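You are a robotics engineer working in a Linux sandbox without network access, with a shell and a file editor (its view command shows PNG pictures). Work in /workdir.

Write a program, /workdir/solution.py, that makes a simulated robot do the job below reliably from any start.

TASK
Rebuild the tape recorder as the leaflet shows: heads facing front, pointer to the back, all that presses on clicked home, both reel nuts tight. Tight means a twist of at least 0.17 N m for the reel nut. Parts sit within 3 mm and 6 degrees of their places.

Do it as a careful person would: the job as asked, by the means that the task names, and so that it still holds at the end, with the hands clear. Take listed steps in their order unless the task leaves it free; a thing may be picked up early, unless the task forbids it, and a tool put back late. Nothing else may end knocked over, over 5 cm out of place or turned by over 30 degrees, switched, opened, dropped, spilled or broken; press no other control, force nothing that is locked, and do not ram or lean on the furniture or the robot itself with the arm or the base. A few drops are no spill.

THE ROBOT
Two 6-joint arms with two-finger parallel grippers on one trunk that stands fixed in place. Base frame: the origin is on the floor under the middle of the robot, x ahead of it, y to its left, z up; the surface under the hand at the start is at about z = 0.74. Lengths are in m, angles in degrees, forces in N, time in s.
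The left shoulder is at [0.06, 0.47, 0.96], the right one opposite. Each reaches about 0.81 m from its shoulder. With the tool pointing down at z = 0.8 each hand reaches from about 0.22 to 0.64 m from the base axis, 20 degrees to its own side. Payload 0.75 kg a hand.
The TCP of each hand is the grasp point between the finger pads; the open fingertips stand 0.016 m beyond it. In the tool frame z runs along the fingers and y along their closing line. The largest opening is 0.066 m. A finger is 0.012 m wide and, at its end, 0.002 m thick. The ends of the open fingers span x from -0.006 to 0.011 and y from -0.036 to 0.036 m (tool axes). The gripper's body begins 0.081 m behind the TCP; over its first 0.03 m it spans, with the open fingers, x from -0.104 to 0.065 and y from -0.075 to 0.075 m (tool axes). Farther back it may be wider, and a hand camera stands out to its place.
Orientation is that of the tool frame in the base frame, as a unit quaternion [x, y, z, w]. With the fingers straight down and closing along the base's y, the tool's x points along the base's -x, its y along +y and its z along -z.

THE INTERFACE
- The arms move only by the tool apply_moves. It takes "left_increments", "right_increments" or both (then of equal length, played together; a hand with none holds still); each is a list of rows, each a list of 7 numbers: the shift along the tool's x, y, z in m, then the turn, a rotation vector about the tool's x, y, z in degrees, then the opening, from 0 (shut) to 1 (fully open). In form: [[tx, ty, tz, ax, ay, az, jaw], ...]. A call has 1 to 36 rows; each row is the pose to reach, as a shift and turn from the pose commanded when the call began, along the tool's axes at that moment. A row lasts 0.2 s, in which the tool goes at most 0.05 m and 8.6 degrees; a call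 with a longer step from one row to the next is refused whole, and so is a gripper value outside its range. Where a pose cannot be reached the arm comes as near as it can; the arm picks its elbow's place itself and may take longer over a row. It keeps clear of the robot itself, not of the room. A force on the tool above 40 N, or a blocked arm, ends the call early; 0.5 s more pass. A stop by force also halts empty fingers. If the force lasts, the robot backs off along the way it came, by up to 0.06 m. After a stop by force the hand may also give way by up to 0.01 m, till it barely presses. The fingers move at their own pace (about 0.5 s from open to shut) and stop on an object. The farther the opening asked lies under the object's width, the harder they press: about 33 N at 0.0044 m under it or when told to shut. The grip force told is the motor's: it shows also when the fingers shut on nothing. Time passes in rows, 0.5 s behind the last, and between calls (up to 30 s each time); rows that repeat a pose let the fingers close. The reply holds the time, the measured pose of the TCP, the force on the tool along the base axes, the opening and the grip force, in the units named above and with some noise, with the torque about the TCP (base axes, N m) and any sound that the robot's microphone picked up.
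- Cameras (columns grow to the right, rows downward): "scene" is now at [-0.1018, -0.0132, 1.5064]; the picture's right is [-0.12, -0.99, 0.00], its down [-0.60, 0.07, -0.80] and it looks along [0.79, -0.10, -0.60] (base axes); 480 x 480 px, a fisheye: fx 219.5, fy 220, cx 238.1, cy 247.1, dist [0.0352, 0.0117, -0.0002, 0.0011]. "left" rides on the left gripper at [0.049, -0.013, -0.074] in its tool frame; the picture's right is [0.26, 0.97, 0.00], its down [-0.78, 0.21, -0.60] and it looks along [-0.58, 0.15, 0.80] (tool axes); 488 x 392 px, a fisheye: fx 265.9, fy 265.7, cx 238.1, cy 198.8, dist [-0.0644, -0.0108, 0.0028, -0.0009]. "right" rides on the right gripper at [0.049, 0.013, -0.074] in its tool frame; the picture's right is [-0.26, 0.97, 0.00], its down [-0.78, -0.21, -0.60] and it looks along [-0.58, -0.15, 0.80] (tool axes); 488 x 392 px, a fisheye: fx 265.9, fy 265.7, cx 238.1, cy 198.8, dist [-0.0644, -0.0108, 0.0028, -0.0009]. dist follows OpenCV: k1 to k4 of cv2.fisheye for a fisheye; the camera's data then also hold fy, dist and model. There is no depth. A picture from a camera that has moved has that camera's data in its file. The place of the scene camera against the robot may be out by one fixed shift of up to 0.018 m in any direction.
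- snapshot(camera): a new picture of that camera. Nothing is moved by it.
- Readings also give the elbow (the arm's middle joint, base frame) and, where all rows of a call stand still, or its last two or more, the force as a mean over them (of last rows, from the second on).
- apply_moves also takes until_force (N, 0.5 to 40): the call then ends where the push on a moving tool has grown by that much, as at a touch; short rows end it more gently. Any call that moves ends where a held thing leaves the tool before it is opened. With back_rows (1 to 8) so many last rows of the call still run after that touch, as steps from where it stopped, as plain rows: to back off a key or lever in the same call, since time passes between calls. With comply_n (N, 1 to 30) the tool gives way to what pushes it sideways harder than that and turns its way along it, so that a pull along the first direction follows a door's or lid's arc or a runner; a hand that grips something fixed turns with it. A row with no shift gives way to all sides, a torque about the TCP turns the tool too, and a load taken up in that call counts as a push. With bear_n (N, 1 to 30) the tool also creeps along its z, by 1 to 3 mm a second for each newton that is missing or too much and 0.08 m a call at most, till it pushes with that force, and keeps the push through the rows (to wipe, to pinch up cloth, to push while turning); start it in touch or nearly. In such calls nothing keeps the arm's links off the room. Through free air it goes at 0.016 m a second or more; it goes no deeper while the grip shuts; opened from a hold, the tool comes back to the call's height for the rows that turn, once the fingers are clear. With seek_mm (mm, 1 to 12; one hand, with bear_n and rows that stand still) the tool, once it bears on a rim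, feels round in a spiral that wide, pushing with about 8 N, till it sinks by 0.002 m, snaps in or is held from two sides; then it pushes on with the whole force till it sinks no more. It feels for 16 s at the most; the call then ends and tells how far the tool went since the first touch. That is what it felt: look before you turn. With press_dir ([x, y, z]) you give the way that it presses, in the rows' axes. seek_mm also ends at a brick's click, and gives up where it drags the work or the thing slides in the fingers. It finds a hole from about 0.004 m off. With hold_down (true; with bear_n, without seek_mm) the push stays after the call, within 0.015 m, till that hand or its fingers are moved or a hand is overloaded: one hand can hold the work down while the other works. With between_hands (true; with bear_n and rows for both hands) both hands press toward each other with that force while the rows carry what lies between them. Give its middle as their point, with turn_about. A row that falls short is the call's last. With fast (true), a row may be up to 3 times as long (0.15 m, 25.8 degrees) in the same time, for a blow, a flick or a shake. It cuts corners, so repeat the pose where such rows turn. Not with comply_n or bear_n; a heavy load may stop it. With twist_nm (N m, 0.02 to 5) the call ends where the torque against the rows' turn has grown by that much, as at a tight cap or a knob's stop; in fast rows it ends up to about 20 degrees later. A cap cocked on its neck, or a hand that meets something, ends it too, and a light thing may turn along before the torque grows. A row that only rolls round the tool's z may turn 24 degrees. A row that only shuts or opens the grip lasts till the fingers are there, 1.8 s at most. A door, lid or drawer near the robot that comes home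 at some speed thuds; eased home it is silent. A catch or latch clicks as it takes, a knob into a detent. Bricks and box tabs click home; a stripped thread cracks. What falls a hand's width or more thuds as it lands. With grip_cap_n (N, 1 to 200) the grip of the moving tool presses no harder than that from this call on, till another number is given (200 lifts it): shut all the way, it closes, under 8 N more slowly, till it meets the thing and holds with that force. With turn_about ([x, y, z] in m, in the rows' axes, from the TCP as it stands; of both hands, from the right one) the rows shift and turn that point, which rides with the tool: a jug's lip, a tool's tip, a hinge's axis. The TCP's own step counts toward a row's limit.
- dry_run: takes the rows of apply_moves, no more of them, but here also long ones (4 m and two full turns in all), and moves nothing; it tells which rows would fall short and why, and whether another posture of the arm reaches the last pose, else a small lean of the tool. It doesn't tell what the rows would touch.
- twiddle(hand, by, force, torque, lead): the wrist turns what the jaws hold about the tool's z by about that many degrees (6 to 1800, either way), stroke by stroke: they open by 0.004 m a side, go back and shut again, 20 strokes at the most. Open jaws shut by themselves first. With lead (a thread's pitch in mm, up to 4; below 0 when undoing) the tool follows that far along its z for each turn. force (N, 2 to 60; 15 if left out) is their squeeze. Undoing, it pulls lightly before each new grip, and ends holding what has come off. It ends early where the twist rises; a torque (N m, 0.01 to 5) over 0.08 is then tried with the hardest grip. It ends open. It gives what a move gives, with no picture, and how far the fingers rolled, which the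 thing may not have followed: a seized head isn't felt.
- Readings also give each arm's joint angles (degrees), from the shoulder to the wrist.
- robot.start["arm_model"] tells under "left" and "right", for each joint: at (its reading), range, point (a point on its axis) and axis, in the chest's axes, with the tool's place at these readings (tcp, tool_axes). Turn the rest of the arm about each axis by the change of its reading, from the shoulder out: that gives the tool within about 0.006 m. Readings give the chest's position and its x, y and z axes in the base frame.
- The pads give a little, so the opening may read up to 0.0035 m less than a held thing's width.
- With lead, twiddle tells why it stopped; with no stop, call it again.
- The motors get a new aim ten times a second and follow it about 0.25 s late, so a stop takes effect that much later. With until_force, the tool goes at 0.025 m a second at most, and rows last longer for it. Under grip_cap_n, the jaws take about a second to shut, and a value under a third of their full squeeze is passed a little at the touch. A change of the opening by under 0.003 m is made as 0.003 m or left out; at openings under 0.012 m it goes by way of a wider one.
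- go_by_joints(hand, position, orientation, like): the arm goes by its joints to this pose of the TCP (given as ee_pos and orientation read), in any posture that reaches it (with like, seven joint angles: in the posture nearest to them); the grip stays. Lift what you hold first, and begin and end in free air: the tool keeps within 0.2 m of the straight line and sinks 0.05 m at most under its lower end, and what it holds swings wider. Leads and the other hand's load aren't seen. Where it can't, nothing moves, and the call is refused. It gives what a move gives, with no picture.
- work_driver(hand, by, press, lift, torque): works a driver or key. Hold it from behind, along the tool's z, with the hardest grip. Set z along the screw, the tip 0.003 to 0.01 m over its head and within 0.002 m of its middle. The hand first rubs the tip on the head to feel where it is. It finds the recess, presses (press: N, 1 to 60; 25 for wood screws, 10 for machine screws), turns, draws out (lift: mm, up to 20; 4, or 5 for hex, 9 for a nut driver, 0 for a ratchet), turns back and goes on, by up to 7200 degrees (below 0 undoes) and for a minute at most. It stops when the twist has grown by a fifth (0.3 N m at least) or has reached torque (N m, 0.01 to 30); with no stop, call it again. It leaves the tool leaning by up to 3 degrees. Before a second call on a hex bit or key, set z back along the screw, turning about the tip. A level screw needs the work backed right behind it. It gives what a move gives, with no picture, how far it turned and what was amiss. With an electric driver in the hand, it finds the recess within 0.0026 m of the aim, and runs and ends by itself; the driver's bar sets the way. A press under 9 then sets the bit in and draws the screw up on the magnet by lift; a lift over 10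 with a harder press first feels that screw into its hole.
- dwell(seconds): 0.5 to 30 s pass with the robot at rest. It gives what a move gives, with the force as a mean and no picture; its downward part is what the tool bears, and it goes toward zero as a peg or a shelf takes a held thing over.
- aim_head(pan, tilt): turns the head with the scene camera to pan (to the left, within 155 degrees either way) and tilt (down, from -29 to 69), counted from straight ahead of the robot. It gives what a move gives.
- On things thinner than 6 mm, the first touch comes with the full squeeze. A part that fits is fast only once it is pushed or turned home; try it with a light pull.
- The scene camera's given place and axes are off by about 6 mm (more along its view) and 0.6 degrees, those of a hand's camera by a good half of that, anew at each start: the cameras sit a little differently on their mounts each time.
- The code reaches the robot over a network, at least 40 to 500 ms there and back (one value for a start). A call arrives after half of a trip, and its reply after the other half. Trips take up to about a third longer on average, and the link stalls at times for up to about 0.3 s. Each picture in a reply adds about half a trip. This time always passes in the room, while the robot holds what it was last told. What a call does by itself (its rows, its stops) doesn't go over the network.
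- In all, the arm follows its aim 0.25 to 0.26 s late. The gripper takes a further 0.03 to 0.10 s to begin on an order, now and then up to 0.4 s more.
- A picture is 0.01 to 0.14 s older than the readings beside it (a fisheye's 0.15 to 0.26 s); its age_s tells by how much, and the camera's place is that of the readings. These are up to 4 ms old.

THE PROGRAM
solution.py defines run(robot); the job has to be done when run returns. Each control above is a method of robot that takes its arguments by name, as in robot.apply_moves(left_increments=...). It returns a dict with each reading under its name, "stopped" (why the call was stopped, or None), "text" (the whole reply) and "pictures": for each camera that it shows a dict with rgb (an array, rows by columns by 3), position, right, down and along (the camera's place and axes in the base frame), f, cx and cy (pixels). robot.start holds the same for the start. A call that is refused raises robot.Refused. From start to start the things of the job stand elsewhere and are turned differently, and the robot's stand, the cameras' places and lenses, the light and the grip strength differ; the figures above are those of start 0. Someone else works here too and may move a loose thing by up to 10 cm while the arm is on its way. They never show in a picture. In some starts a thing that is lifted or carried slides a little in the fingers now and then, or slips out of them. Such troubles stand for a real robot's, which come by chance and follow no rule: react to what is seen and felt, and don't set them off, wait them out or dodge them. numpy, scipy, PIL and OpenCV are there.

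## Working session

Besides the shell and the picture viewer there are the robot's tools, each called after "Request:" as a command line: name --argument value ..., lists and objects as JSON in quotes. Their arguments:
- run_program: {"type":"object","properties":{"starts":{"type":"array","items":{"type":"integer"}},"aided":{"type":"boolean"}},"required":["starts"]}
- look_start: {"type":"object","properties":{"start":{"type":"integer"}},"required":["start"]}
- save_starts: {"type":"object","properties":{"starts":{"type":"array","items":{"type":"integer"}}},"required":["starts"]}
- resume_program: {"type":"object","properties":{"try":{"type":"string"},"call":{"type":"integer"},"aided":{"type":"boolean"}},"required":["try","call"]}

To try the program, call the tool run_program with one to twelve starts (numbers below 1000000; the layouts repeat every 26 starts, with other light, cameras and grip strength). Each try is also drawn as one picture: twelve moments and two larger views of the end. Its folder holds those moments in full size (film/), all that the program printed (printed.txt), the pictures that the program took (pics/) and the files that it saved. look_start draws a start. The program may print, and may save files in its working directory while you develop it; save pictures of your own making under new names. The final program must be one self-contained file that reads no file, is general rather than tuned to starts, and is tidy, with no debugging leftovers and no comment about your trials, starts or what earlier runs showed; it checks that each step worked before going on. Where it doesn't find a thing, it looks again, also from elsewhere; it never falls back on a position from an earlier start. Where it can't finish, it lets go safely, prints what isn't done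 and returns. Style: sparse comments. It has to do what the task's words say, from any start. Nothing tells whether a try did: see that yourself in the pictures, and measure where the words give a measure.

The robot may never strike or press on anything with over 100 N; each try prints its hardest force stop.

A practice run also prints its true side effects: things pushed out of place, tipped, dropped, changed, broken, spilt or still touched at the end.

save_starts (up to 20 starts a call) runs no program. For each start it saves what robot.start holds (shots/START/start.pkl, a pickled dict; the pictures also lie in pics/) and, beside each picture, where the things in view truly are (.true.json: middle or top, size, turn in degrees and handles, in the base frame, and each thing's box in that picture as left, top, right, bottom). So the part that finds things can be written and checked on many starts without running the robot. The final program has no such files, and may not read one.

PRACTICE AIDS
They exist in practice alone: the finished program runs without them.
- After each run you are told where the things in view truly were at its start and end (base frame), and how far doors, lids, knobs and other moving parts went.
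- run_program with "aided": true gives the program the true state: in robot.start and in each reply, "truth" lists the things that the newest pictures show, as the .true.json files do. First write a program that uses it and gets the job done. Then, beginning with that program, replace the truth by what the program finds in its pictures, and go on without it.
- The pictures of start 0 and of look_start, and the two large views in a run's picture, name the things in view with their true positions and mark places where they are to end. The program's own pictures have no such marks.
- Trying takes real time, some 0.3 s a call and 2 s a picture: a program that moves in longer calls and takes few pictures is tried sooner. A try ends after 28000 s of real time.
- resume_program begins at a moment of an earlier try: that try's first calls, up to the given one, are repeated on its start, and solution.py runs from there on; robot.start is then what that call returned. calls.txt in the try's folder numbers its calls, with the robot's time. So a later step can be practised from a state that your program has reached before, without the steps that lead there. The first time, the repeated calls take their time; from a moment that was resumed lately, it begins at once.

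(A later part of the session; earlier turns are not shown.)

```bash
cd /workdir && cat src/arm.py src/locate.py src/plan.py
```

```text
# ---------------------------------------------------------------- arms

UPPER_ARM, ELBOW_KINK, FOREARM, HAND = np.hypot(0.3, 0.06), np.arctan2(0.06, 0.3), 0.3, 0.1997
STIFFNESS = np.array([60, 170, 230, 25, 50, 20.0])
JOINT_LOW = np.array([-170, -95, 23, -168, 14, -170]) * DEG
JOINT_HIGH = np.array([170, 68.5, 160, 168, 120, 170]) * DEG


def about_z(a):
    return np.array([[np.cos(a), -np.sin(a), 0], [np.sin(a), np.cos(a), 0], [0, 0, 1]])


def about_y(a):
    return np.array([[np.cos(a), 0, np.sin(a)], [0, 1, 0], [-np.sin(a), 0, np.cos(a)]])


def slopes_of(function, x):
    """How the pose function(x) is nudged by each entry of x."""
    T = function(x)
    return np.stack([gap(T, function(x + 1e-5 * e)) for e in np.eye(len(x))], 1) * 1e5


class Arm:
    """One arm: its readings, its calibration against the bench and the slack of its joints."""

    def __init__(self, robot, name, bench):
        self.robot, self.name, self.side = robot, name, 1 if name == 'left' else -1
        self.shoulder = np.array(robot.start['arm_model'][name]['point'][1]) + robot.start['chest position']
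        self.base = inv(bench)
        # Six joint offsets, then a nudge of the whole arm about its shoulder.
        self.errors = np.zeros(12)
        self.doubt = np.diag(np.r_[np.array([1.5, 1.5, 1.5, 4, 4, 4]) * DEG, np.array([20, 20, 8]) * MM,
                                   np.array([0.3, 0.3, 1.5]) * DEG] ** 2)
        self.drift = np.zeros(6)
        self.jaw, self.width, self.sounds, self.parked = 1.0, 0.0, [], False
        self.read(robot.start)
        self.forget_aim(0.4)
        self.told_mount = inv(self.chain(self.q)) @ View(robot.start['pictures'][name]).T
        self.mount = self.told_mount.copy()

    def chain(self, q, links=False):
        """The tool in the base frame, as the motors tell it."""
        swing = about_z(-self.side * q[0])
        elbow = self.shoulder + swing @ about_y(q[1] + ELBOW_KINK)[:, 2] * UPPER_ARM
        fore = swing @ about_y(q[1] + q[2])
        wrist = elbow + fore[:, 2] * FOREARM
        R = fore @ about_z(-self.side * q[3]) @ about_y(q[4]) @ about_z(-self.side * q[5])
        return (elbow, wrist) if links else pose(wrist + R[:, 2] * HAND, R)

    def stand(self, errors):
        return self.base @ nudged(pose(self.shoulder), errors[6:]) @ pose(-self.shoulder)

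    def place(self, q, errors=None):
        """The tool on the bench at joint readings q."""
        errors = self.errors if errors is None else errors
        return self.stand(errors) @ self.chain(q + errors[:6])

    @property
    def tool(self):
        return nudged(self.place(self.q), self.drift)

    @property
    def gaze(self):
        """The way from the camera to the fingertips, in the tool's axes."""
        return unit(PAD - self.mount[:3, 3])

    def joints(self, tools):
        """Joint readings that put the tool at these poses; nan where they are out of reach."""
        return wrap(self.unchain(inv(self.stand(self.errors)) @ np.asarray(tools)) - self.errors[:6])

    def unchain(self, T):
        R = T[..., :3, :3]
        d = T[..., :3, 3] - R[..., 2] * HAND - self.shoulder
        heading, flat = np.arctan2(d[..., 1], d[..., 0]), np.hypot(d[..., 0], d[..., 1])
        c = ((d * d).sum(-1) - UPPER_ARM ** 2 - FOREARM ** 2) / (2 * UPPER_ARM * FOREARM)
        bend = np.arccos(np.where(np.abs(c) < 1, c, np.nan))
        lift = np.arctan2(flat, d[..., 2]) - np.arctan2(FOREARM * np.sin(bend), UPPER_ARM + FOREARM * np.cos(bend))
        ch, sh, cp, sp = np.cos(heading), np.sin(heading), np.cos(lift + bend), np.sin(lift + bend)
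        M = np.stack([np.stack([ch * cp, sh * cp, -sp], -1), np.stack([-sh, ch, 0 * ch], -1),
                      np.stack([ch * sp, sh * sp, cp], -1)], -2) @ R
        return np.stack([-self.side * heading, lift - ELBOW_KINK, bend + ELBOW_KINK,
                      -self.side * np.arctan2(M[..., 1, 2], M[..., 0, 2]), np.arccos(np.clip(M[..., 2, 2], -1, 1)),
                      -self.side * np.arctan2(M[..., 2, 1], -M[..., 2, 0])], -1)

    def reaches(self, tools, beyond=0.0):
        q = self.joints(tools)
        return ((q > JOINT_LOW - beyond * np.array([0.4, 1, 1, 0.6, 0.8, 0.4])) & (q < JOINT_HIGH + beyond * 0.15)).all(-1)

    def match(self, q, T):
        """Sharpen the rounded joint readings q with the finer tool reading T."""
        J = slopes_of(self.chain, q) * np.repeat([1 / 0.05 / MM, 1 / 0.04 / DEG], 3)[:, None]
        miss = gap(self.chain(q), T) * np.repeat([1 / 0.05 / MM, 1 / 0.04 / DEG], 3)
        return q + np.linalg.solve(J.T @ J + np.eye(6) / (0.3 * DEG) ** 2, J.T @ miss)

    def read(self, reply):
        n = self.name
        T = pose(reply[n + '_ee_pos'], Rotation.from_quat(reply[n + '_orientation']).as_matrix())
        self.q = self.match(np.array(reply[n + '_joint angles'])[[0, 1, 3, 4, 5, 6]] * DEG, T)
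        self.opening, self.squeeze = reply[n + '_opening'], reply[n + '_gripper_force']
        self.force = self.base[:3, :3] @ reply.get(n + '_mean force', reply[n + '_wrist_force'])
        self.torque = self.base[:3, :3] @ reply[n + '_torque']
        self.reply = reply
        self.sounds += [reply['heard']] if reply.get('heard') else []

    def sag(self, q):
        """What the command must add to joint angles q to hold the arm's weight."""
        out = about_z(-self.side * q[0])[:, 0]
        upper, fore, hand = np.diff([self.shoulder, *self.chain(q, True), self.chain(q)[:3, 3]], axis=0) @ out
        return np.array([0, -3.1 * (upper + fore + 0.45 * hand), -1.75 * (fore + 0.45 * hand), 0, -0.8 * hand, 0]) * DEG

    def command(self, q, lead=0, push=np.zeros(3)):
        """The pose to command so that the joints slide to q the way of `lead` and the tool pushes with a force."""
        sag = self.sag(q)
        slack = np.array([0.25, 0.2 - 0.35 * sag[1] / DEG, 0.4, 0.12, 0.08, 0.28]) * DEG
        give = slopes_of(self.chain, q)[:3].T @ (push @ self.base[:3, :3]) / STIFFNESS if push.any() else 0
        return self.chain(q + sag + lead * slack + give)

    def forget_aim(self, doubt=0.5):
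        """The commanded pose isn't told: guess it from the pose."""
        self.aim, self.aim_doubt = self.command(self.q), np.full(6, (doubt * DEG) ** 2)

    def send(self, aims, jaws, **options):
        """Command these tool poses (base frame); steps that are too long are divided."""
        path, last = [], self.aim
        for T, jaw in zip(aims, jaws):
            d = gap(last, T)
            n = int(max(np.linalg.norm(d[:3]) / 0.047, np.linalg.norm(d[3:]) / (8.2 * DEG))) + 1
            path += [(nudged(last, d * (i + 1) / n), jaw) for i in range(n)]
            last = T
        for i in range(0, len(path), 36):
            steps = [(inv(self.aim) @ T, jaw) for T, jaw in path[i:i + 36]]
            rows = [[*S[:3, 3], *(turn_vector(S[:3, :3]) / DEG), jaw] for S, jaw in steps]
            self.read(self.robot.apply_moves(**{self.name + '_increments': np.round(rows, 6).tolist()}, **options))
            self.aim, self.jaw = path[i:i + 36][-1]
            cut = self.reply['stopped'] or 'out of reach' in self.reply['text'] or 'bear_n' in options
            if cut:
                self.forget_aim()
            if self.opening < 0.7 * self.width:
                self.width = 0.0
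                raise Trouble('the part slipped out of the fingers')
            if cut:
                return False
        return True

    def grip(self, opening, **options):
        if opening:
            self.width = 0.0
        self.send([self.aim], [min(opening / JAW, 1.0)], **options)

    def follow(self, path, jaw=None, rest=1, free=True, push=np.zeros(3), **options):
        """Go through these joint readings, leading each joint by its slack."""
        aims, mark, lead = [], self.q.copy(), np.zeros(6)
        for q in path:
            moves = np.abs(q - mark) > 0.08 * DEG
            lead, mark = np.where(moves, np.sign(q - mark), lead), np.where(moves, q, mark)
            aims.append(self.command(q, lead, push))
        aims += aims[-1:] * rest
        before = self.q
        done = self.send(aims, [self.jaw if jaw is None else jaw] * len(aims), **options)
        if done and free:
            miss = path[-1] - self.q
            self.aim_doubt += (0.03 * DEG + 0.004 * np.abs(self.q - before).max()) ** 2
            gain = np.where((lead != 0) | (np.abs(miss) > 0.3 * DEG), self.aim_doubt / (self.aim_doubt + (0.18 * DEG) ** 2), 0)
            self.aim_doubt = self.aim_doubt * (1 - gain) + (gain * np.maximum(np.abs(miss) - 0.35 * DEG, 0) / 2) ** 2
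            self.aim = nudged(self.aim, -slopes_of(self.chain, self.q) @ (gain * miss))
        return done

    def line(self, T, step=0.025):
        """Joint readings along the straight way to T, slowing down toward its end."""
        start = self.tool
        d = gap(start, T)
        n = int(max(np.linalg.norm(d[:3]) / step, np.linalg.norm(d[3:]) / (7 * DEG))) + 1
        parts = np.arange(1, n + 1) / n
        if np.linalg.norm(d[:3]) / n > 0.008:
            parts = np.r_[parts[:-1], 1 - 0.3 / n, 1]
        return self.joints([nudged(nudged(start, d * p), -self.drift) for p in parts])

    def go(self, T, step=0.025, **options):
        path = self.line(T, step)
        if np.isnan(path).any():
            raise Trouble('%s hand cannot reach' % self.name)
        return self.follow(path, **options)

    def settle(self, T, tolerance, tries=4, **options):
        for _ in range(tries):
            if np.linalg.norm(gap(T, self.tool)[:3]) < tolerance:
                break
            self.go(T, **options)

    def picture(self):
        view = View(self.robot.snapshot(camera=self.name)['pictures'][self.name])
        self.q = self.match(self.q, view.T @ inv(self.told_mount))
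        return self.placed(view)

    def placed(self, view):
        view.T = self.tool @ self.mount
        view.riders = [(solids, inv(self.mount) @ T) for solids, T in fingers(self.opening)]
        return view

    def find_mount(self, view):
        """The camera sits a little differently each time: find its place from the fingers' outline."""
        view.T = self.mount
        for reach, widths in ((30, (18, 12)), (20, (10, 7)), (12, (6, 4)), (6, (3, 2)), (4, (1.5, 1))):
            edges = Edges(view, fingers(self.opening), [], reach)
            d, _ = best_nudge([edges], view.T[:3, 3], spring(3, 0.25), -gap(view.T, self.told_mount), widths)
            view.T = nudged(view.T, -d)
        self.mount = view.T

    def expected(self):
        """The camera's pose by the joints, its slopes by the calibration and how sure it is."""
        def camera(errors):
            return self.place(self.q, errors) @ self.mount
        J = slopes_of(camera, self.errors)
        return camera(self.errors), J, J @ self.doubt @ J.T + np.linalg.inv(spring(0.9, 0.22))

    def learn(self, camera, gained):
        """Take in a camera pose fitted under the expected one; `gained` is the picture's share of the stiffness."""
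        guess, J, spread = self.expected()
        gain = self.doubt @ J.T @ np.linalg.inv(spread)
        self.errors = self.errors + gain @ gap(guess, camera)
        self.doubt = self.doubt - gain @ (spread - np.linalg.inv(np.linalg.inv(spread) + gained)) @ gain.T
        self.doubt += np.diag(np.r_[np.full(6, 0.01 * DEG), np.full(3, 0.05 * MM), np.zeros(3)] ** 2)
        self.drift = gap(self.place(self.q), camera @ inv(self.mount))


class Trouble(Exception):
    """A step did not work as planned."""


# ---------------------------------------------------------------- finding the bench

def mat_colour(rgb):
    """From 0 to 1: how much a colour is that of the teal mat."""
    r, g, b = np.moveaxis(rgb + 12, -1, 0)
    return np.clip((np.minimum(g, b * 1.12) / r - 1.12) / 0.2, 0, 1)


def mat_samples(eye, hiders=()):
    """Points in and round the mat, with +1 where the eye should see the mat and -1 where not."""
    x, y = np.meshgrid(np.arange(-0.25, 0.2, 0.012), np.arange(-0.45, 0.45, 0.012))
    points = np.c_[x.ravel(), y.ravel(), np.zeros(x.size)]
    rays = unit(points - eye)
    on_mat = cast(eye, rays, [(BENCH, np.eye(4))])[2] == TEAL
    free = cast(eye, rays, list(hiders))[3] < 0
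    return points[free], np.where(on_mat, 1.0, -1.0)[free]


def mat_agreement(view, teal, points, signs, cameras):
    scores = []
    for T in cameras:
        uv = view.project(points, T)
        seen = view.inside(uv)
        u, v = uv[seen].round().astype(int).T
        scores.append(teal[v, u] @ signs[seen])
    return np.array(scores)


def find_bench(view):
    """The bench frame in the base frame, roughly, from the scene camera."""
    teal = cv2.GaussianBlur(mat_colour(view.image), (0, 0), 1.5) - 0.3
    best = np.array([0.5, 0.0, 0.0])
    for span, n in (((0.2, 0.3, 0.0), (11, 15, 1)), ((0.04, 0.04, 0.3), (5, 5, 9)), ((0.02, 0.02, 0.06), (7, 7, 7))):
        grid = np.stack(np.meshgrid(*[np.linspace(-s, s, k) for s, k in zip(span, n)]), -1).reshape(-1, 3) + best
        frames = [pose([x, y, 0.751], about_z(a)) for x, y, a in np.vstack([best, grid])]
        points, signs = mat_samples((inv(frames[0]) @ view.T)[:3, 3])
        best = grid[mat_agreement(view, teal, points, signs, [inv(F) @ view.T for F in frames[1:]]).argmax()]
    return pose([*best[:2], 0.751], about_z(best[2]))


def rough_camera(view):
    """Turn a camera that is several degrees off until the mat lies where it should."""
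    h, w = view.image.shape[:2]
    uv = np.stack(np.meshgrid(np.arange(0, w, 4), np.arange(0, h, 4)), -1)
    free = cast(view.T[:3, 3], view.rays(uv.reshape(-1, 2)), view.carried())[3].reshape(uv.shape[:2]) < 0
    teal = cv2.GaussianBlur(mat_colour(view.image) - 0.4, (0, 0), 2) * cv2.resize(free.astype(np.float32), (w, h))
    points, signs = mat_samples(view.T[:3, 3])
    for span in (7.5, 2.5):
        steps = np.linspace(-span, span, 7) * DEG
        turns = np.stack(np.meshgrid(steps, steps, steps), -1).reshape(-1, 3)
        cameras = [nudged(view.T, np.r_[0, 0, 0, t]) for t in turns]
        view.T = cameras[mat_agreement(view, teal, points, signs, cameras).argmax()]


def fit_camera(view, guess, spread, known, others, reach):
    """Move the camera until the bench and the known parts lie on the picture. Gives the stiffness and the support."""
    stiffness = np.linalg.inv(spread)
    while True:
        edges = Edges(view, [(BENCH, np.eye(4))] + known, others + view.carried(), reach)
        d, H = best_nudge([edges], view.T[:3, 3], stiffness, -gap(view.T, guess), reach * np.array([0.5, 0.35, 0.25]))
        edges.offset = edges.offset - (edges.slopes(view.T[:3, 3]) @ d)[:, None]
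        view.T = nudged(view.T, -d)
        if reach <= 4:
            view.edges = edges
            return H - stiffness, edges.support() / max(edges.weight.sum(), 20)
        reach = max(4, int(reach * 0.55))


def locate(arm, view, known=(), others=()):
    """Fix the camera's place from the picture and let the arm learn from it."""
    guess, _, spread = arm.expected()
    unsure = np.sqrt(np.trace(spread[3:, 3:])) * view.f[0]
    before = view.T
    for wide in (unsure > 8, True):
        view.T = before
        if wide:
            rough_camera(view)
        reach = 24 if wide else int(np.clip(3 * unsure, 7, 24))
        gained, support = fit_camera(view, guess, spread, list(known), list(others), reach)
        if support > 0.5:
            arm.learn(view.T, gained)
            return support
    view.T = before
    return 0.0


# ---------------------------------------------------------------- room for the hand

PAD = np.array([4.3, 0, 13.5]) * MM
DOWN = np.diag([-1.0, 1, -1])


def facing(heading, lean=0.0):
    """Tool axes: fingers down, leaning forward along the heading, the camera behind them."""
    return about_z(heading) @ about_y(-lean) @ DOWN


def hull_points(a, b, step):
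    """Points on the skin between two rectangles (z, x0, x1, y0, y1), in mm."""
    points = []
    for t in np.linspace(0, 1, int(abs(a[0] - b[0]) / step) + 2):
        z, x0, x1, y0, y1 = np.array(a) + (np.array(b) - a) * t
        x, y = np.meshgrid(np.linspace(x0, x1, int((x1 - x0) / step) + 2), np.linspace(y0, y1, int((y1 - y0) / step) + 2))
        skin = np.ones(x.shape, bool)
        skin[1:-1, 1:-1] = t == 0
        points.append(np.c_[x[skin], y[skin], np.full(skin.sum(), z)])
    return np.vstack(points) * MM


TIP_POINTS = hull_points((16, -0.6, 9.2, 0, 1.7), (0, -6.5, 12.3, 1.6, 8.8), 3.5)
SHANK_POINTS = np.vstack([hull_points((-4, -8, 13, 2, 10.6), (-38, -20.3, 19.7, 5.4, 25.7), 6),
                          hull_points((-40, -21, 28, 6, 27), (-70, -28, 28, 7, 28), 9)])
BODY_POINTS = np.vstack([hull_points((-70, 43, 65, -26, 26), (-92, 43, 65, -26, 26), 9),
                         hull_points((-75, -26, 20, -75, 75), (-102, -26, 20, -75, 75), 12),
                         hull_points((-97, -105, -30, -23, 23), (-135, -105, -30, -23, 23), 12),
                         hull_points((-135, -40, 40, -35, 35), (-230, -40, 40, -35, 35), 24)])


def both_sides(points, opening):
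    points = points + [0, opening / 2, 0]
    return np.vstack([points, points * [1, -1, 1]])


class Relief:
    """The height of all that stands on the table, per millimetre, widened by three margins."""

    corner, size = np.array([-0.42, -0.64]), (800, 1280)

    def __init__(self, placed):
        z = np.full(self.size, TABLE * MM, np.float32)
        for p in sorted((apply(T, s.points) for solids, T in placed for s in solids), key=lambda p: p[:, 2].max()):
            cells = ((p[:, :2] - self.corner) / MM).round().astype(np.int32)[:, ::-1]
            cv2.fillConvexPoly(z, cv2.convexHull(np.ascontiguousarray(cells)), float(p[:, 2].max()))
        self.maps = [cv2.dilate(z, cv2.getStructuringElement(cv2.MORPH_ELLIPSE, (k, k))) for k in (3, 9)]
        self.maps.append(cv2.dilate(z, np.ones((25, 25), np.uint8)))

    def height(self, points, margin):
        i = np.clip(((points[..., :2] - self.corner) / MM + 0.5).astype(int), 0, np.array(self.size) - 1)
        return self.maps[margin][i[..., 0], i[..., 1]]

    def room(self, tools, points, margin):
        """For each tool pose, the least height of these tool points over the relief."""
        p = points @ np.swapaxes(tools[..., :3, :3], -1, -2) + tools[..., None, :3, 3]
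        return (p[..., 2] - self.height(p, margin)).min(-1)


def posture_cost(arm, tools):
    """What it costs the arm to stand at these poses; infinite where it can't, or can't rise from them."""
    q = arm.joints(tools)
    above = tools.copy()
    above[..., 2, 3] += 0.04
    free = np.minimum(q - JOINT_LOW, JOINT_HIGH - q) / DEG
    cost = np.clip(1 - free / [15, 16, 24, 15, 17, 12], 0, 1) ** 2 @ [1, 1.5, 2.2, 1, 1.3, 0.8] + 0.1 * q[..., 3] ** 2 + 0.03 * q[..., 5] ** 2
    return np.where((free > 0).all(-1) & arm.reaches(above, 3 * DEG), cost, np.inf)


def room_cost(relief, tools, opening):
    """What it costs to have the hand at these poses for lack of room; infinite where it would hit something."""
    tips, shanks = both_sides(TIP_POINTS, opening), both_sides(SHANK_POINTS, opening)
    cost = np.where(relief.room(tools, tips, 0) > -0.0003, 0.0, np.inf)
    for points, margin, least, ample, price in (
            (shanks, 0, 0.001, 0.001, 0), (BODY_POINTS, 0, 0.003, 0.016, 0.6), (BODY_POINTS, 1, -1, 0.008, 2.5),
            (np.vstack([tips, shanks]), 1, -1, 0, 0.6), (BODY_POINTS, 2, -1, 0.008, 0.6)):
        live = np.isfinite(cost)
        room = relief.room(tools[live], points, margin)
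        cost[live] += np.where(room < least, np.inf, price * np.clip((ample - room) / 0.008, 0, 1))
    return cost


def paced(path, tools, step):
    """Joint readings at even steps along a path, easing in and out."""
    length = np.maximum(np.linalg.norm(np.diff(tools[:, :3, 3], axis=0), axis=1) / step,
                        np.abs(np.diff(path, axis=0)).max(1) / (6.5 * DEG))
    s = np.r_[0, np.cumsum(length + 1e-6)]
    speed = np.minimum(1, 0.35 * np.minimum(np.arange(1, int(s[-1]) + 5), np.arange(int(s[-1]) + 4, 0, -1)))
    at = np.cumsum(speed) * s[-1] / speed.sum()
    return np.stack([np.interp(at, s, path[:, j]) for j in range(6)], 1)


def route(arm, goal, relief, outline, step, margin=0.014):
    """Joint readings to the goal: straight up, over all that is in the way, and straight down."""
    def rise(T):
        lift = np.clip(margin - relief.room(T, outline, 2), 0, 0.12)
        tools = np.array([shifted(T, Z * h) for h in np.linspace(0, lift, int(lift / 0.005) + 1)])
        return arm.joints(tools[:max(1, np.cumprod(arm.reaches(tools, 8 * DEG)).sum())])
    up, down = rise(arm.place(arm.q)), rise(nudged(goal, -arm.drift))
    if np.isnan(down).any():
        raise Trouble('the %s hand cannot reach its goal' % arm.name)
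    up[0] = arm.q
    n = int(np.abs(down[-1] - up[-1]).max() / DEG) + 2
    cruise = np.linspace(up[-1], down[-1], n)
    way = np.cumsum(np.linalg.norm(np.diff([arm.place(q)[:3, 3] for q in [cruise[0], *cruise]], axis=0), axis=1))
    ramp, lift = 2 * np.maximum(np.abs(way - way[:, None]) - 0.02, 0), np.zeros(n)
    for _ in range(25):
        raised = cruise - np.outer(lift, np.eye(6)[1])
        short = margin - 0.004 - relief.room(np.array([arm.place(q) for q in raised]), outline, 2)
        if short.max() < 0:
            break
        lift = (lift + np.where(short > 0, np.clip(short, 0.008, 0.03), 0) - ramp).max(1)
    path = np.vstack([up, raised, down[::-1]])
    return paced(path, np.array([arm.place(q) for q in path]), step)
```

```bash
cd /workdir && cat src/detect.py
```

```text
# ---------------------------------------------------------------- finding the parts

def tones(rgb):
    r, g, b = np.moveaxis(np.log(rgb + 10), -1, 0)
    return np.stack([(r + g + b) / 3, r - g, b - (r + g) / 2], -1).astype(np.float32)


# A coat is a paint on a level, a sloping or an upright face.
TONES = (tones(PAINTS[:, None, :3]) - np.outer([0, 0.35, 0.68], X)).reshape(-1, 3).astype(np.float32)
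SPREADS = (PAINTS[:, None, [3, 4, 4]] + np.outer([0, 0.4, 1], [0.06, 0.07, 0.04])).reshape(-1, 3).astype(np.float32)
GROUND = (3 * TEAL, 3 * STONE, 3 * CREAM)
STRANGE = 0.5


def coats(eye, rays, placed):
    depth, steep, paint, owner = (a.reshape(rays.shape[:2]) for a in cast(eye, rays.reshape(-1, 3), placed))
    return depth, 3 * paint + np.digitize(steep, (0.2, 0.65)), owner


def surprise(miss, spread):
    return np.minimum(0.5 * ((miss / spread) ** 2).sum(-1) + np.log(spread).sum(-1), STRANGE)


def smooth_ground(tone, inside):
    """The tone of a plain surface without what lies on it."""
    small, inside = tone[::3, ::3], inside[::3, ::3]
    guess = np.median(small[inside], 0) + 0 * small
    for width, spread in ((16, (0.3, 0.07, 0.07)), (8, (0.22, 0.06, 0.05)), (4, (0.15, 0.05, 0.04)), (3, (0.1, 0.04, 0.03))):
        w = (inside * np.exp(-(((small - guess) / spread) ** 2).sum(-1) ** 2 / 8)).astype(np.float32)
        total = cv2.GaussianBlur(w, (0, 0), width)[..., None]
        guess = (cv2.GaussianBlur(small * w[..., None], (0, 0), width) + 0.02 * guess) / (total + 0.02)
    return cv2.resize(guess.astype(np.float32), None, fx=3, fy=3)[:tone.shape[0], :tone.shape[1]]


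def square(n):
    return np.ones((n, n), np.uint8)


class Sight:
    """A located view, compared pixel by pixel with the bare bench."""

    def __init__(self, view, others):
        self.view, self.eye = view, view.T[:3, 3]
        h, w = view.image.shape[:2]
        uv = np.stack(np.meshgrid(np.arange(w), np.arange(h)), -1)
        self.rays = view.rays(uv).astype(np.float32)
        depth, coat, owner = coats(self.eye, self.rays, [(BENCH, np.eye(4))] + others + view.carried())
        self.depth = depth.astype(np.float32)
        self.known = cv2.erode(((owner == 0) & view.inside(uv, 4)).astype(np.uint8), square(5)) > 0
        self.tone = tones(view.image)
        self.sure = (1 - np.clip((view.image.max(-1, keepdims=True) - 232) / 16, 0, 1) * [0.3, 0.7, 0.7]).astype(np.float32)
        plain = self.known & np.isin(coat, GROUND)
        self.tone -= np.median((self.tone - TONES[coat])[plain], 0) if plain.any() else 0
        mean, spread = TONES[coat], SPREADS[coat]
        grain = ndimage.gaussian_gradient_magnitude(self.tone[..., 0], 0.8)
        rough = np.zeros((h, w), np.float32)
        for k in GROUND:
            inside = self.known & (coat == k)
            if inside[::3, ::3].sum() > 30:
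                mean[inside], spread[inside] = smooth_ground(self.tone, inside)[inside], (0.08, 0.035, 0.03)
                core = cv2.erode(inside.astype(np.uint8), square(9)) > 0
                rough[core] = np.clip(grain[core] / (0.008 + 1.2 * np.median(grain[inside])) - 1.5, 0, 4)
        share = cv2.GaussianBlur(plain[::3, ::3].astype(np.float32), (0, 0), 4) + 0.01
        light = cv2.GaussianBlur((plain * (mean - TONES[coat])[..., 0])[::3, ::3], (0, 0), 4) / share
        light = 0.8 * cv2.resize(light, None, fx=3, fy=3)[:h, :w]
        self.tone[..., 0] -= light
        mean[..., 0] -= light * plain
        rim = cv2.dilate((coat // 3 == WOOD).astype(np.uint8), square(7)) | cv2.morphologyEx(
            (coat == 3 * TEAL).astype(np.uint8), cv2.MORPH_GRADIENT, square(5)) & cv2.dilate((coat == 3 * STONE).astype(np.uint8), square(5))
        spread = cv2.dilate(spread, square(3))
        miss = np.minimum(self.tone - cv2.erode(mean, square(5)), 0) + np.maximum(self.tone - cv2.dilate(mean, square(5)), 0)
        miss[..., 0] *= np.where(miss[..., 0] < 0, np.clip(spread[..., 0] / 0.3, 0.55, 1), 1)
        self.bare = np.minimum(surprise(miss, spread) + rough, STRANGE)
        self.bare[rim > 0] = np.minimum(self.bare, surprise(self.tone - TONES[3 * WOOD + 1], SPREADS[3 * WOOD + 1]))[rim > 0]
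        self.odd = self.known & (np.isin(coat, GROUND) | (coat // 3 == WHITE)) & (self.bare > np.where(plain, -4, -1))

    def window(self, p, radius):
        """The rows and columns round a point."""
        u, v = self.view.project(p)
        r = 1.15 * radius / np.linalg.norm(p - self.eye) * self.view.f[0] + 1
        return np.s_[max(0, int(v - r)):max(0, int(v + r + 2)), max(0, int(u - r)):max(0, int(u + r + 2))]

    def coat(self, kind, T, window, hidden=True):
        """The coat that a part would show at each pixel, below 0 where none."""
        depth, coat, _ = coats(self.eye, self.rays[window], [(SHAPES[kind], T)])
        return np.where(depth < self.depth[window] + 0.002, coat, -1) if hidden else coat

    def gain(self, coat, window, light=0.0, trust=1.0):
        """How much better than the bare bench these coats explain each pixel."""
        miss = (self.tone[window] - TONES[coat] - X * light) * self.sure[window]
        g = self.bare[window] - surprise(miss, SPREADS[coat] * [trust, 1, 1])
        return np.where(self.known[window] & (coat >= 0), np.maximum(g, -5), 0).astype(np.float32)

    def worth(self, kind, T):
        """The evidence for a part, summed over its square millimetres."""
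        middle = apply(T, MIDDLES[kind])
        window = self.window(middle, RADII[kind])
        coat = self.coat(kind, T, window)
        if not (coat >= 0).any():
            return 0.0
        light = np.clip(np.median((self.tone[window] - TONES[coat])[coat >= 0, 0]), -0.45, 0.45)
        return self.gain(coat, window, light, 0.8).sum() * self.pixel(middle) ** 2

    def pixel(self, p):
        return np.linalg.norm(p - self.eye) / self.view.f[0] / MM

    def shows(self, p, radius=0.008):
        """The share of the surroundings of a point that is in plain sight."""
        if not self.view.inside(self.view.project(p), 6):
            return 0.0
        window = self.window(p, radius)
        return float((self.known[window] & (self.depth[window] > np.linalg.norm(p - self.eye) - 0.03)).mean())

    def explain(self, kind, T):
        """Leave out the pixels of a part that has been found."""
        if self.view.inside(self.view.project(apply(T, MIDDLES[kind])), -60):
            window = self.window(apply(T, MIDDLES[kind]), RADII[kind] + 0.008)
            if self.odd[window].size:
                shown = (coats(self.eye, self.rays[window], [(BULKS[kind], T)])[2] >= 0).astype(np.uint8)
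                self.known[window] &= shown == 0
                self.odd[window] &= cv2.dilate(shown, square(9)) == 0

    def seeds(self):
        """The middles and areas (mm2) of the patches that nothing explains."""
        odd = self.odd.astype(np.uint8)
        odd = cv2.morphologyEx(cv2.morphologyEx(odd, cv2.MORPH_CLOSE, square(5)), cv2.MORPH_OPEN, square(5))
        _, labels, stats, middles = cv2.connectedComponentsWithStats(odd)
        found = []
        for k in range(1, len(stats)):
            ray = self.view.rays(middles[k])
            level = self.eye[2] + np.median((self.depth * self.rays[..., 2])[(labels == k) & (self.depth < 2)])
            p = self.eye + ray * (level + 0.006 - self.eye[2]) / ray[2]
            found.append((p, stats[k, 4] * self.pixel(p) ** 2))
        return found


FLOOR = Relief([(BENCH, np.eye(4))])
HEADS, REELS = ('black head', 'red head', 'blue head'), ('red reel', 'silver reel')
SYMMETRIC = ('pinch roller', 'guide roller')
SPINS = {'knob': (12, 360), 'cover': (12, 180), **dict.fromkeys(HEADS, (12, 360)), **dict.fromkeys(REELS, (4, 120))}


def floor_near(p, radius):
    """The heights of the bench round a point."""
    return FLOOR.height(p + np.vstack([ring(0, 0, r, 0, 12) for r in (0, radius / 2, radius)]), 0)


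def outward(p):
    """The heading down from the mat's edge that is nearest to a point, and the distance to that edge."""
    d = np.array([MAT[0] - p[0] / MM, p[0] / MM - MAT[1], MAT[2] - p[1] / MM, p[1] / MM - MAT[3]])
    return (np.pi, 0, -np.pi / 2, np.pi / 2)[d.argmax()], d.max() * MM


def rests(kind, p, level):
    """The ways in which a part may rest near p, each with the play of its tilt in degrees."""
    n, span = SPINS.get(kind, (1, 0))
    spins = [about_z(span * DEG * i / n) for i in range(n)]
    heading, distance = outward(p)
    # A roller looks alike from both ends; one that has toppled off the mat points away from it.
    headings = [about_z(heading + a * DEG) for a in (range(-75, 90, 30) if kind in SYMMETRIC else range(0, 360, 30))]
    if 0 < level < 20:
        return [(R, 5 if kind in HEADS else 0.5) for R in spins] if kind in HEADS + REELS else []
    if kind in HEADS:
        sides = [turn(X * a * np.pi / 2) for a in (1, -1, 2)] + [about_y(a * np.pi / 2) for a in (1, -1)]
        return [(H @ R, 1) for H in headings for R in sides]
    found = [(R, 0.5) for R in spins]
    if kind in ('cap', 'knob', 'nut', 'platform'):
        found.append((about_y(np.pi), 0.5))
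    if RADII[kind] < 0.02:
        found += [(H @ about_y(np.pi / 2), 3) for H in headings]
    if level < 0 and distance < RADII[kind]:
        tilts = (28, 40) if RADII[kind] < 0.02 else (14, 22) if kind == 'platform' else (8, 15)
        found += [(turn(about_z(heading)[:, 1] * a * DEG) @ R, 8) for a in tilts for R in spins[::2]]
    return found


def resting(kind, R, level, eye, ray):
    """The pose on a level that has the part's middle on the ray."""
    low = 0 if kind in HEADS and R[2, 2] > 0.9 else (POINTS[kind] @ R[2]).min()
    if kind == 'knob' and abs(R[2, 2]) < 0.1:
        low += 0.0024
    middle = R @ MIDDLES[kind]
    return pose(eye + ray * (level * MM - low + middle[2] - eye[2]) / ray[2] - middle, R)


def guesses(sight, seed, kind):
    """Poses of a part near the seed, best first, with their worth and their play."""
    ray, found = unit(seed - sight.eye), []
    for level in (TABLE, 0, RACK, DECK):
        p = sight.eye + ray * (level * MM + 0.006 - sight.eye[2]) / ray[2]
        if np.abs(floor_near(p, 0.016) / MM - level).min() > 1:
            continue
        inner, outer = sight.window(p, RADII[kind] + 0.002), sight.window(p, 1.7 * RADII[kind] + 0.004)
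        if sight.odd[outer].sum() * sight.pixel(p) ** 2 < 0.15 * (RADII[kind] / MM) ** 2:
            continue
        corner = np.array([outer[1].start - inner[1].start, outer[0].start - inner[0].start])
        gains = {}
        for R, play in rests(kind, p, level):
            coat, total = sight.coat(kind, resting(kind, R, level, sight.eye, ray), inner, False), 0
            for k in np.unique(coat[coat >= 0]):
                if k not in gains:
                    gains[k] = sight.gain(k, outer)
                total = total + cv2.matchTemplate(gains[k], (coat == k).astype(np.float32), cv2.TM_CCORR)
            if gains and np.ndim(total):
                _, worth, _, shift = cv2.minMaxLoc(total)
                T = resting(kind, R, level, sight.eye, sight.view.rays(sight.view.project(p) + corner + shift))
                if np.abs(floor_near(apply(T, MIDDLES[kind]), 0.004 + (play > 4) * RADII[kind]) / MM - level).min() < 1:
                    found.append((worth * sight.pixel(p) ** 2, T, play))
    return sorted(found, key=lambda g: -g[0])


def fit_part(views, kind, T, stiffness, others, reach=7, keen=False, home=None):
    """The pose that lays a part's edges on the pictures, and those edges."""
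    centred = pose(MIDDLES[kind])
    home, T = (T if home is None else home) @ centred, T @ centred
    while True:
        edges = [Edges(v, [(SHAPES[kind], T @ inv(centred))], others + v.carried(), reach, 2.0, keen) for v in views]
        d, _ = best_nudge(edges, T[:3, 3], stiffness, gap(T, home), reach * np.array([0.5, 0.35, 0.25]))
        for e in edges:
            e.offset = e.offset - (e.slopes(T[:3, 3]) @ d)[:, None]
        T = nudged(T, d)
        if reach <= 3:
            return T @ inv(centred), edges
        reach = max(3, int(reach * 0.65))


DRAWS = np.random.default_rng(0).normal(size=(4000, 6)) * np.linspace(0, 3, 4000)[:, None]


def track(view, kind, T, stiffness, others):
    """The pose of a part that is thought to be near T, and the share of its edges that the view bears out."""
    middle, reach = pose(MIDDLES[kind]), 22
    edges = Edges(view, [(SHAPES[kind], T)], others + view.carried(), reach, 2.0, True)
    if edges.weight.sum() < 5:
        return T, 0.0
    nudges = DRAWS @ np.linalg.cholesky(np.linalg.inv(stiffness)).T
    near = np.pad(ndimage.grey_dilation(edges.strength, structure=[[-0.75, -0.2, 0, -0.2, -0.75]]), ((0, 0), (1, 1)))
    moved = np.clip(nudges @ edges.slopes((T @ middle)[:3, 3]).T + reach + 1.5, 0, 2 * reach + 2).astype(int)
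    shares = near[np.arange(len(near)), moved] @ edges.weight / edges.weight.sum()
    unlikely = TR[0] * np.log1p((DRAWS ** 2).sum(1) / 6)
    fits = []
    for _ in range(3):
        k = (shares - unlikely).argmax()
        shares[np.abs(moved - moved[k]).mean(1) < 2] = 0
        guess = nudged(T @ middle, nudges[k]) @ inv(middle)
        found, (e,) = fit_part([view], kind, guess, stiffness * TR[1], others, 4, True, T)
        d = gap(T @ middle, found @ middle)
        share = e.support() / max(e.weight.sum(), 8)
        fits.append((share - TR[0] * np.log1p(d @ stiffness @ d / 6), found, share))
    return max(fits, key=lambda f: f[0])[1:]


TR = [0.06, 1.0]


def weigh(sights, kind, T, play):
    """Fit a guess to all the sights; gives its evidence and its pose."""
    stiffness = spring((3, 3, 0.2 + 0.2 * play), (play, play, 10))
    views, guess = [s.view for s in sights], T
    if RADII[kind] > 0.04:
        T, _ = fit_part(views, kind, T, stiffness / 4, [(BENCH, np.eye(4))], 18)
    T, edges = fit_part(views, kind, T, stiffness, [(BENCH, np.eye(4))])
    lines = [(e.support(0.8) - 0.45 * e.weight.sum()) * 3 * s.pixel(T[:3, 3]) for e, s in zip(edges, sights)]
    evidence = np.mean([s.worth(kind, T) for s in sights]) + LINE_WORTH * np.mean(lines)
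    middle, R = apply(T, MIDDLES[kind]), T[:3, :3]
    if play < 4:
        R, middle[2] = turn(np.cross(R @ guess[2, :3], Z)) @ R, apply(guess, MIDDLES[kind])[2]
    elif play > 6:
        R = turn(np.cross(R[:, 2], Z)) @ R if R[2, 2] > 0.997 else R
        under = (POINTS[kind] - MIDDLES[kind]) * np.linspace([0, 0, 1], 1, 12)[:, None] @ R.T + middle
        middle[2] += (FLOOR.height(under, 0).clip(max=0) - under[..., 2]).max()
    return evidence, pose(middle - R @ MIDDLES[kind], R)


LINE_WORTH = 15


def identify(sights, seed, kinds):
    """For each kind that may lie at the seed, its best poses with their evidence."""
    rough = {kind: guesses(sights[0], seed, kind) for kind in kinds}
    top = max([g[0][0] for g in rough.values() if g], default=0)
    found = []
    for kind, options in rough.items():
        tried = []
        for worth, T, play in options:
            if worth < max(0.7 * top - 500, 0.8 * options[0][0] - 200, -200) or len(tried) > 5:
                break
            if kind in HEADS + REELS + ('cover',) or sum(angle(T[:3, 2], a) < 0.2 for a in tried) < 1 + (kind == 'knob'):
                tried.append(T[:3, 2])
                found.append((*weigh(sights, kind, T, play), kind))
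    return sorted(found, key=lambda f: -f[0])


def best_sights(sights, p, n=3):
    """The sights that show a point best, from different directions."""
    merit = np.array([s.shows(p) ** 2 / s.pixel(p) ** 2 for s in sights])
    rays, chosen = unit(p - np.array([s.eye for s in sights])), []
    while len(chosen) < n and merit.max() > (0.3 if chosen else 0.1):
        chosen.append(sights[merit.argmax()])
        merit = merit * (1 - np.exp(-((rays - rays[merit.argmax()]) ** 2).sum(1) / 0.05))
    return chosen


class Part:
    """A loose thing: what it may be, and what it is taken for."""

    def __init__(self, options):
        self.options, self.inspected = options, False
        self.evidence, self.T, self.kind = options[0]

    @property
    def tilt(self):
        return angle(self.T[:3, 2], Z)

    @property
    def lead(self):
        """By what share its evidence beats that of any other kind or way of lying."""
        def differs(T, kind):
            alike = np.diag(self.T[:3, :3].T @ T[:3, :3])
            return kind != self.kind or (abs(alike[2]) if kind in SYMMETRIC else alike[2]) < 0.93 or (kind in HEADS and alike[0] < 0.9)
        return 1 - max([w for w, T, kind in self.options if differs(T, kind)], default=0) / self.evidence

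    @property
    def middle(self):
        return apply(self.T, MIDDLES[self.kind])

    @property
    def placed(self):
        return SHAPES[self.kind], self.T

    @property
    def level(self):
        return np.abs(self.T[2, :3]).max() > 0.9995

    def put(self, T):
        self.T, self.options = T, [(self.evidence, T, self.kind)]


def overlap(a, b):
    """Whether the middle of one part lies within the other."""
    def within(part, p):
        p = apply(inv(part.T), p)
        return any((s.normals[:-2] @ p < s.offsets[:-2] + 0.004).all() and abs(p[2] - s.middle[2]) < 0.02 for s in BULKS[part.kind])
    return within(a, b.middle) or within(b, a.middle)


def find_parts(sights, kinds, known=(), hints=()):
    """All parts of these kinds that the sights show beside the known ones; the hints are tried first."""
    for sight in sights:
        for part in known:
            sight.explain(part.kind, part.T)
    found, tried, hints, seeds = [], [], list(hints), None
    while True:
        if not hints and seeds is None:
            seeds = sorted(((area ** 0.3 / s.pixel(p) * s.shows(p), *p) for s in sights for p, area in s.seeds()
                            if area > 45 and s.pixel(p) < 1.4 and p[0] < 0.26), reverse=True)
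        fresh = hints or [np.array(p) for merit, *p in seeds if merit > 1 and all(np.linalg.norm(p - q) > 0.012 for q in tried)]
        if not fresh:
            return found
        p = fresh.pop(0)
        chosen = best_sights(sights, p)
        options = identify(chosen, p, kinds) if chosen else []
        if options and np.linalg.norm(Part(options).middle - p) > 0.006:
            options = sorted(options + identify(chosen, Part(options).middle, [options[0][2]]), key=lambda o: -o[0])
        if options and options[0][0] > 250 and not any(overlap(Part(options), other) for other in [*known, *found]):
            found.append(Part(options))
            seeds = None
            for s in sights:
                s.explain(found[-1].kind, found[-1].T)
        else:
            tried.append(p)


def sort_out(parts, wanted):
    """Share the wanted kinds out among the parts; gives those that got one."""
    worth = np.array([[max([w for w, _, k in part.options if k == kind], default=0) / part.options[0][0] ** 0.5
                       for kind in wanted] for part in parts]).reshape(len(parts), len(wanted))
    chosen = []
    for i, j in zip(*optimize.linear_sum_assignment(-np.maximum(worth, 0))):
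        if worth[i, j] > 5:
            parts[i].evidence, parts[i].T, parts[i].kind = next(o for o in parts[i].options if o[2] == wanted[j])
            chosen.append(parts[i])
    return chosen


def find_leaflet(views):
    """The pose of the leaflet, by its bright border against what lies behind."""
    t = np.linspace(0.03, 0.97, 32)[:, None]
    rim = np.vstack([a + (b - a) * t for a, b in zip(SHEET, np.roll(SHEET, -1, 0))])
    inward = np.repeat(unit(np.roll(SHEET, -2, 0) - np.roll(SHEET, -1, 0)), len(t), 0)
    maps = []
    for view in views:
        h, w = view.image.shape[:2]
        uv = np.stack(np.meshgrid(np.arange(0, w, 4), np.arange(0, h, 4)), -1)
        depth, _, owner = coats(view.T[:3, 3], view.rays(uv), [(BENCH[:2], np.eye(4))] + view.carried())
        hidden = cv2.resize(cv2.dilate((owner >= 0).astype(np.uint8), square(3)), (w, h)) > 0
        maps.append(np.where(hidden, np.nan, cv2.GaussianBlur(tones(view.image)[..., 0], (0, 0), 1)))
    best = np.array([0.24, 0, 0])
    for span, n, width in (((0.08, 0.08, 0.32), (17, 17, 17), 0.008), ((0.01, 0.01, 0.04), (9, 9, 9), 0.004)):
        grid = np.stack(np.meshgrid(*[np.linspace(-s, s, k) for s, k in zip(span, n)]), -1).reshape(-1, 3) + best
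        frames = np.array([pose([x, y, TABLE * MM], about_z(a)) for x, y, a in grid])
        points = np.stack([rim + inward * width, rim - inward * width]) @ np.swapaxes(frames[:, None, :3, :3], -1, -2)
        score = 0
        for view, light in zip(views, maps):
            uv = view.project(points + frames[:, None, None, :3, 3])
            seen = view.inside(uv)
            u, v = np.moveaxis((uv * seen[..., None]).round().astype(int), -1, 0)
            value = np.where(seen, light[v, u], np.nan)
            score = score + np.nansum(np.clip(value[:, 0] - value[:, 1], -0.15, 0.2), 1)
        best = grid[score.argmax()]
    return frames[score.argmax()]
```

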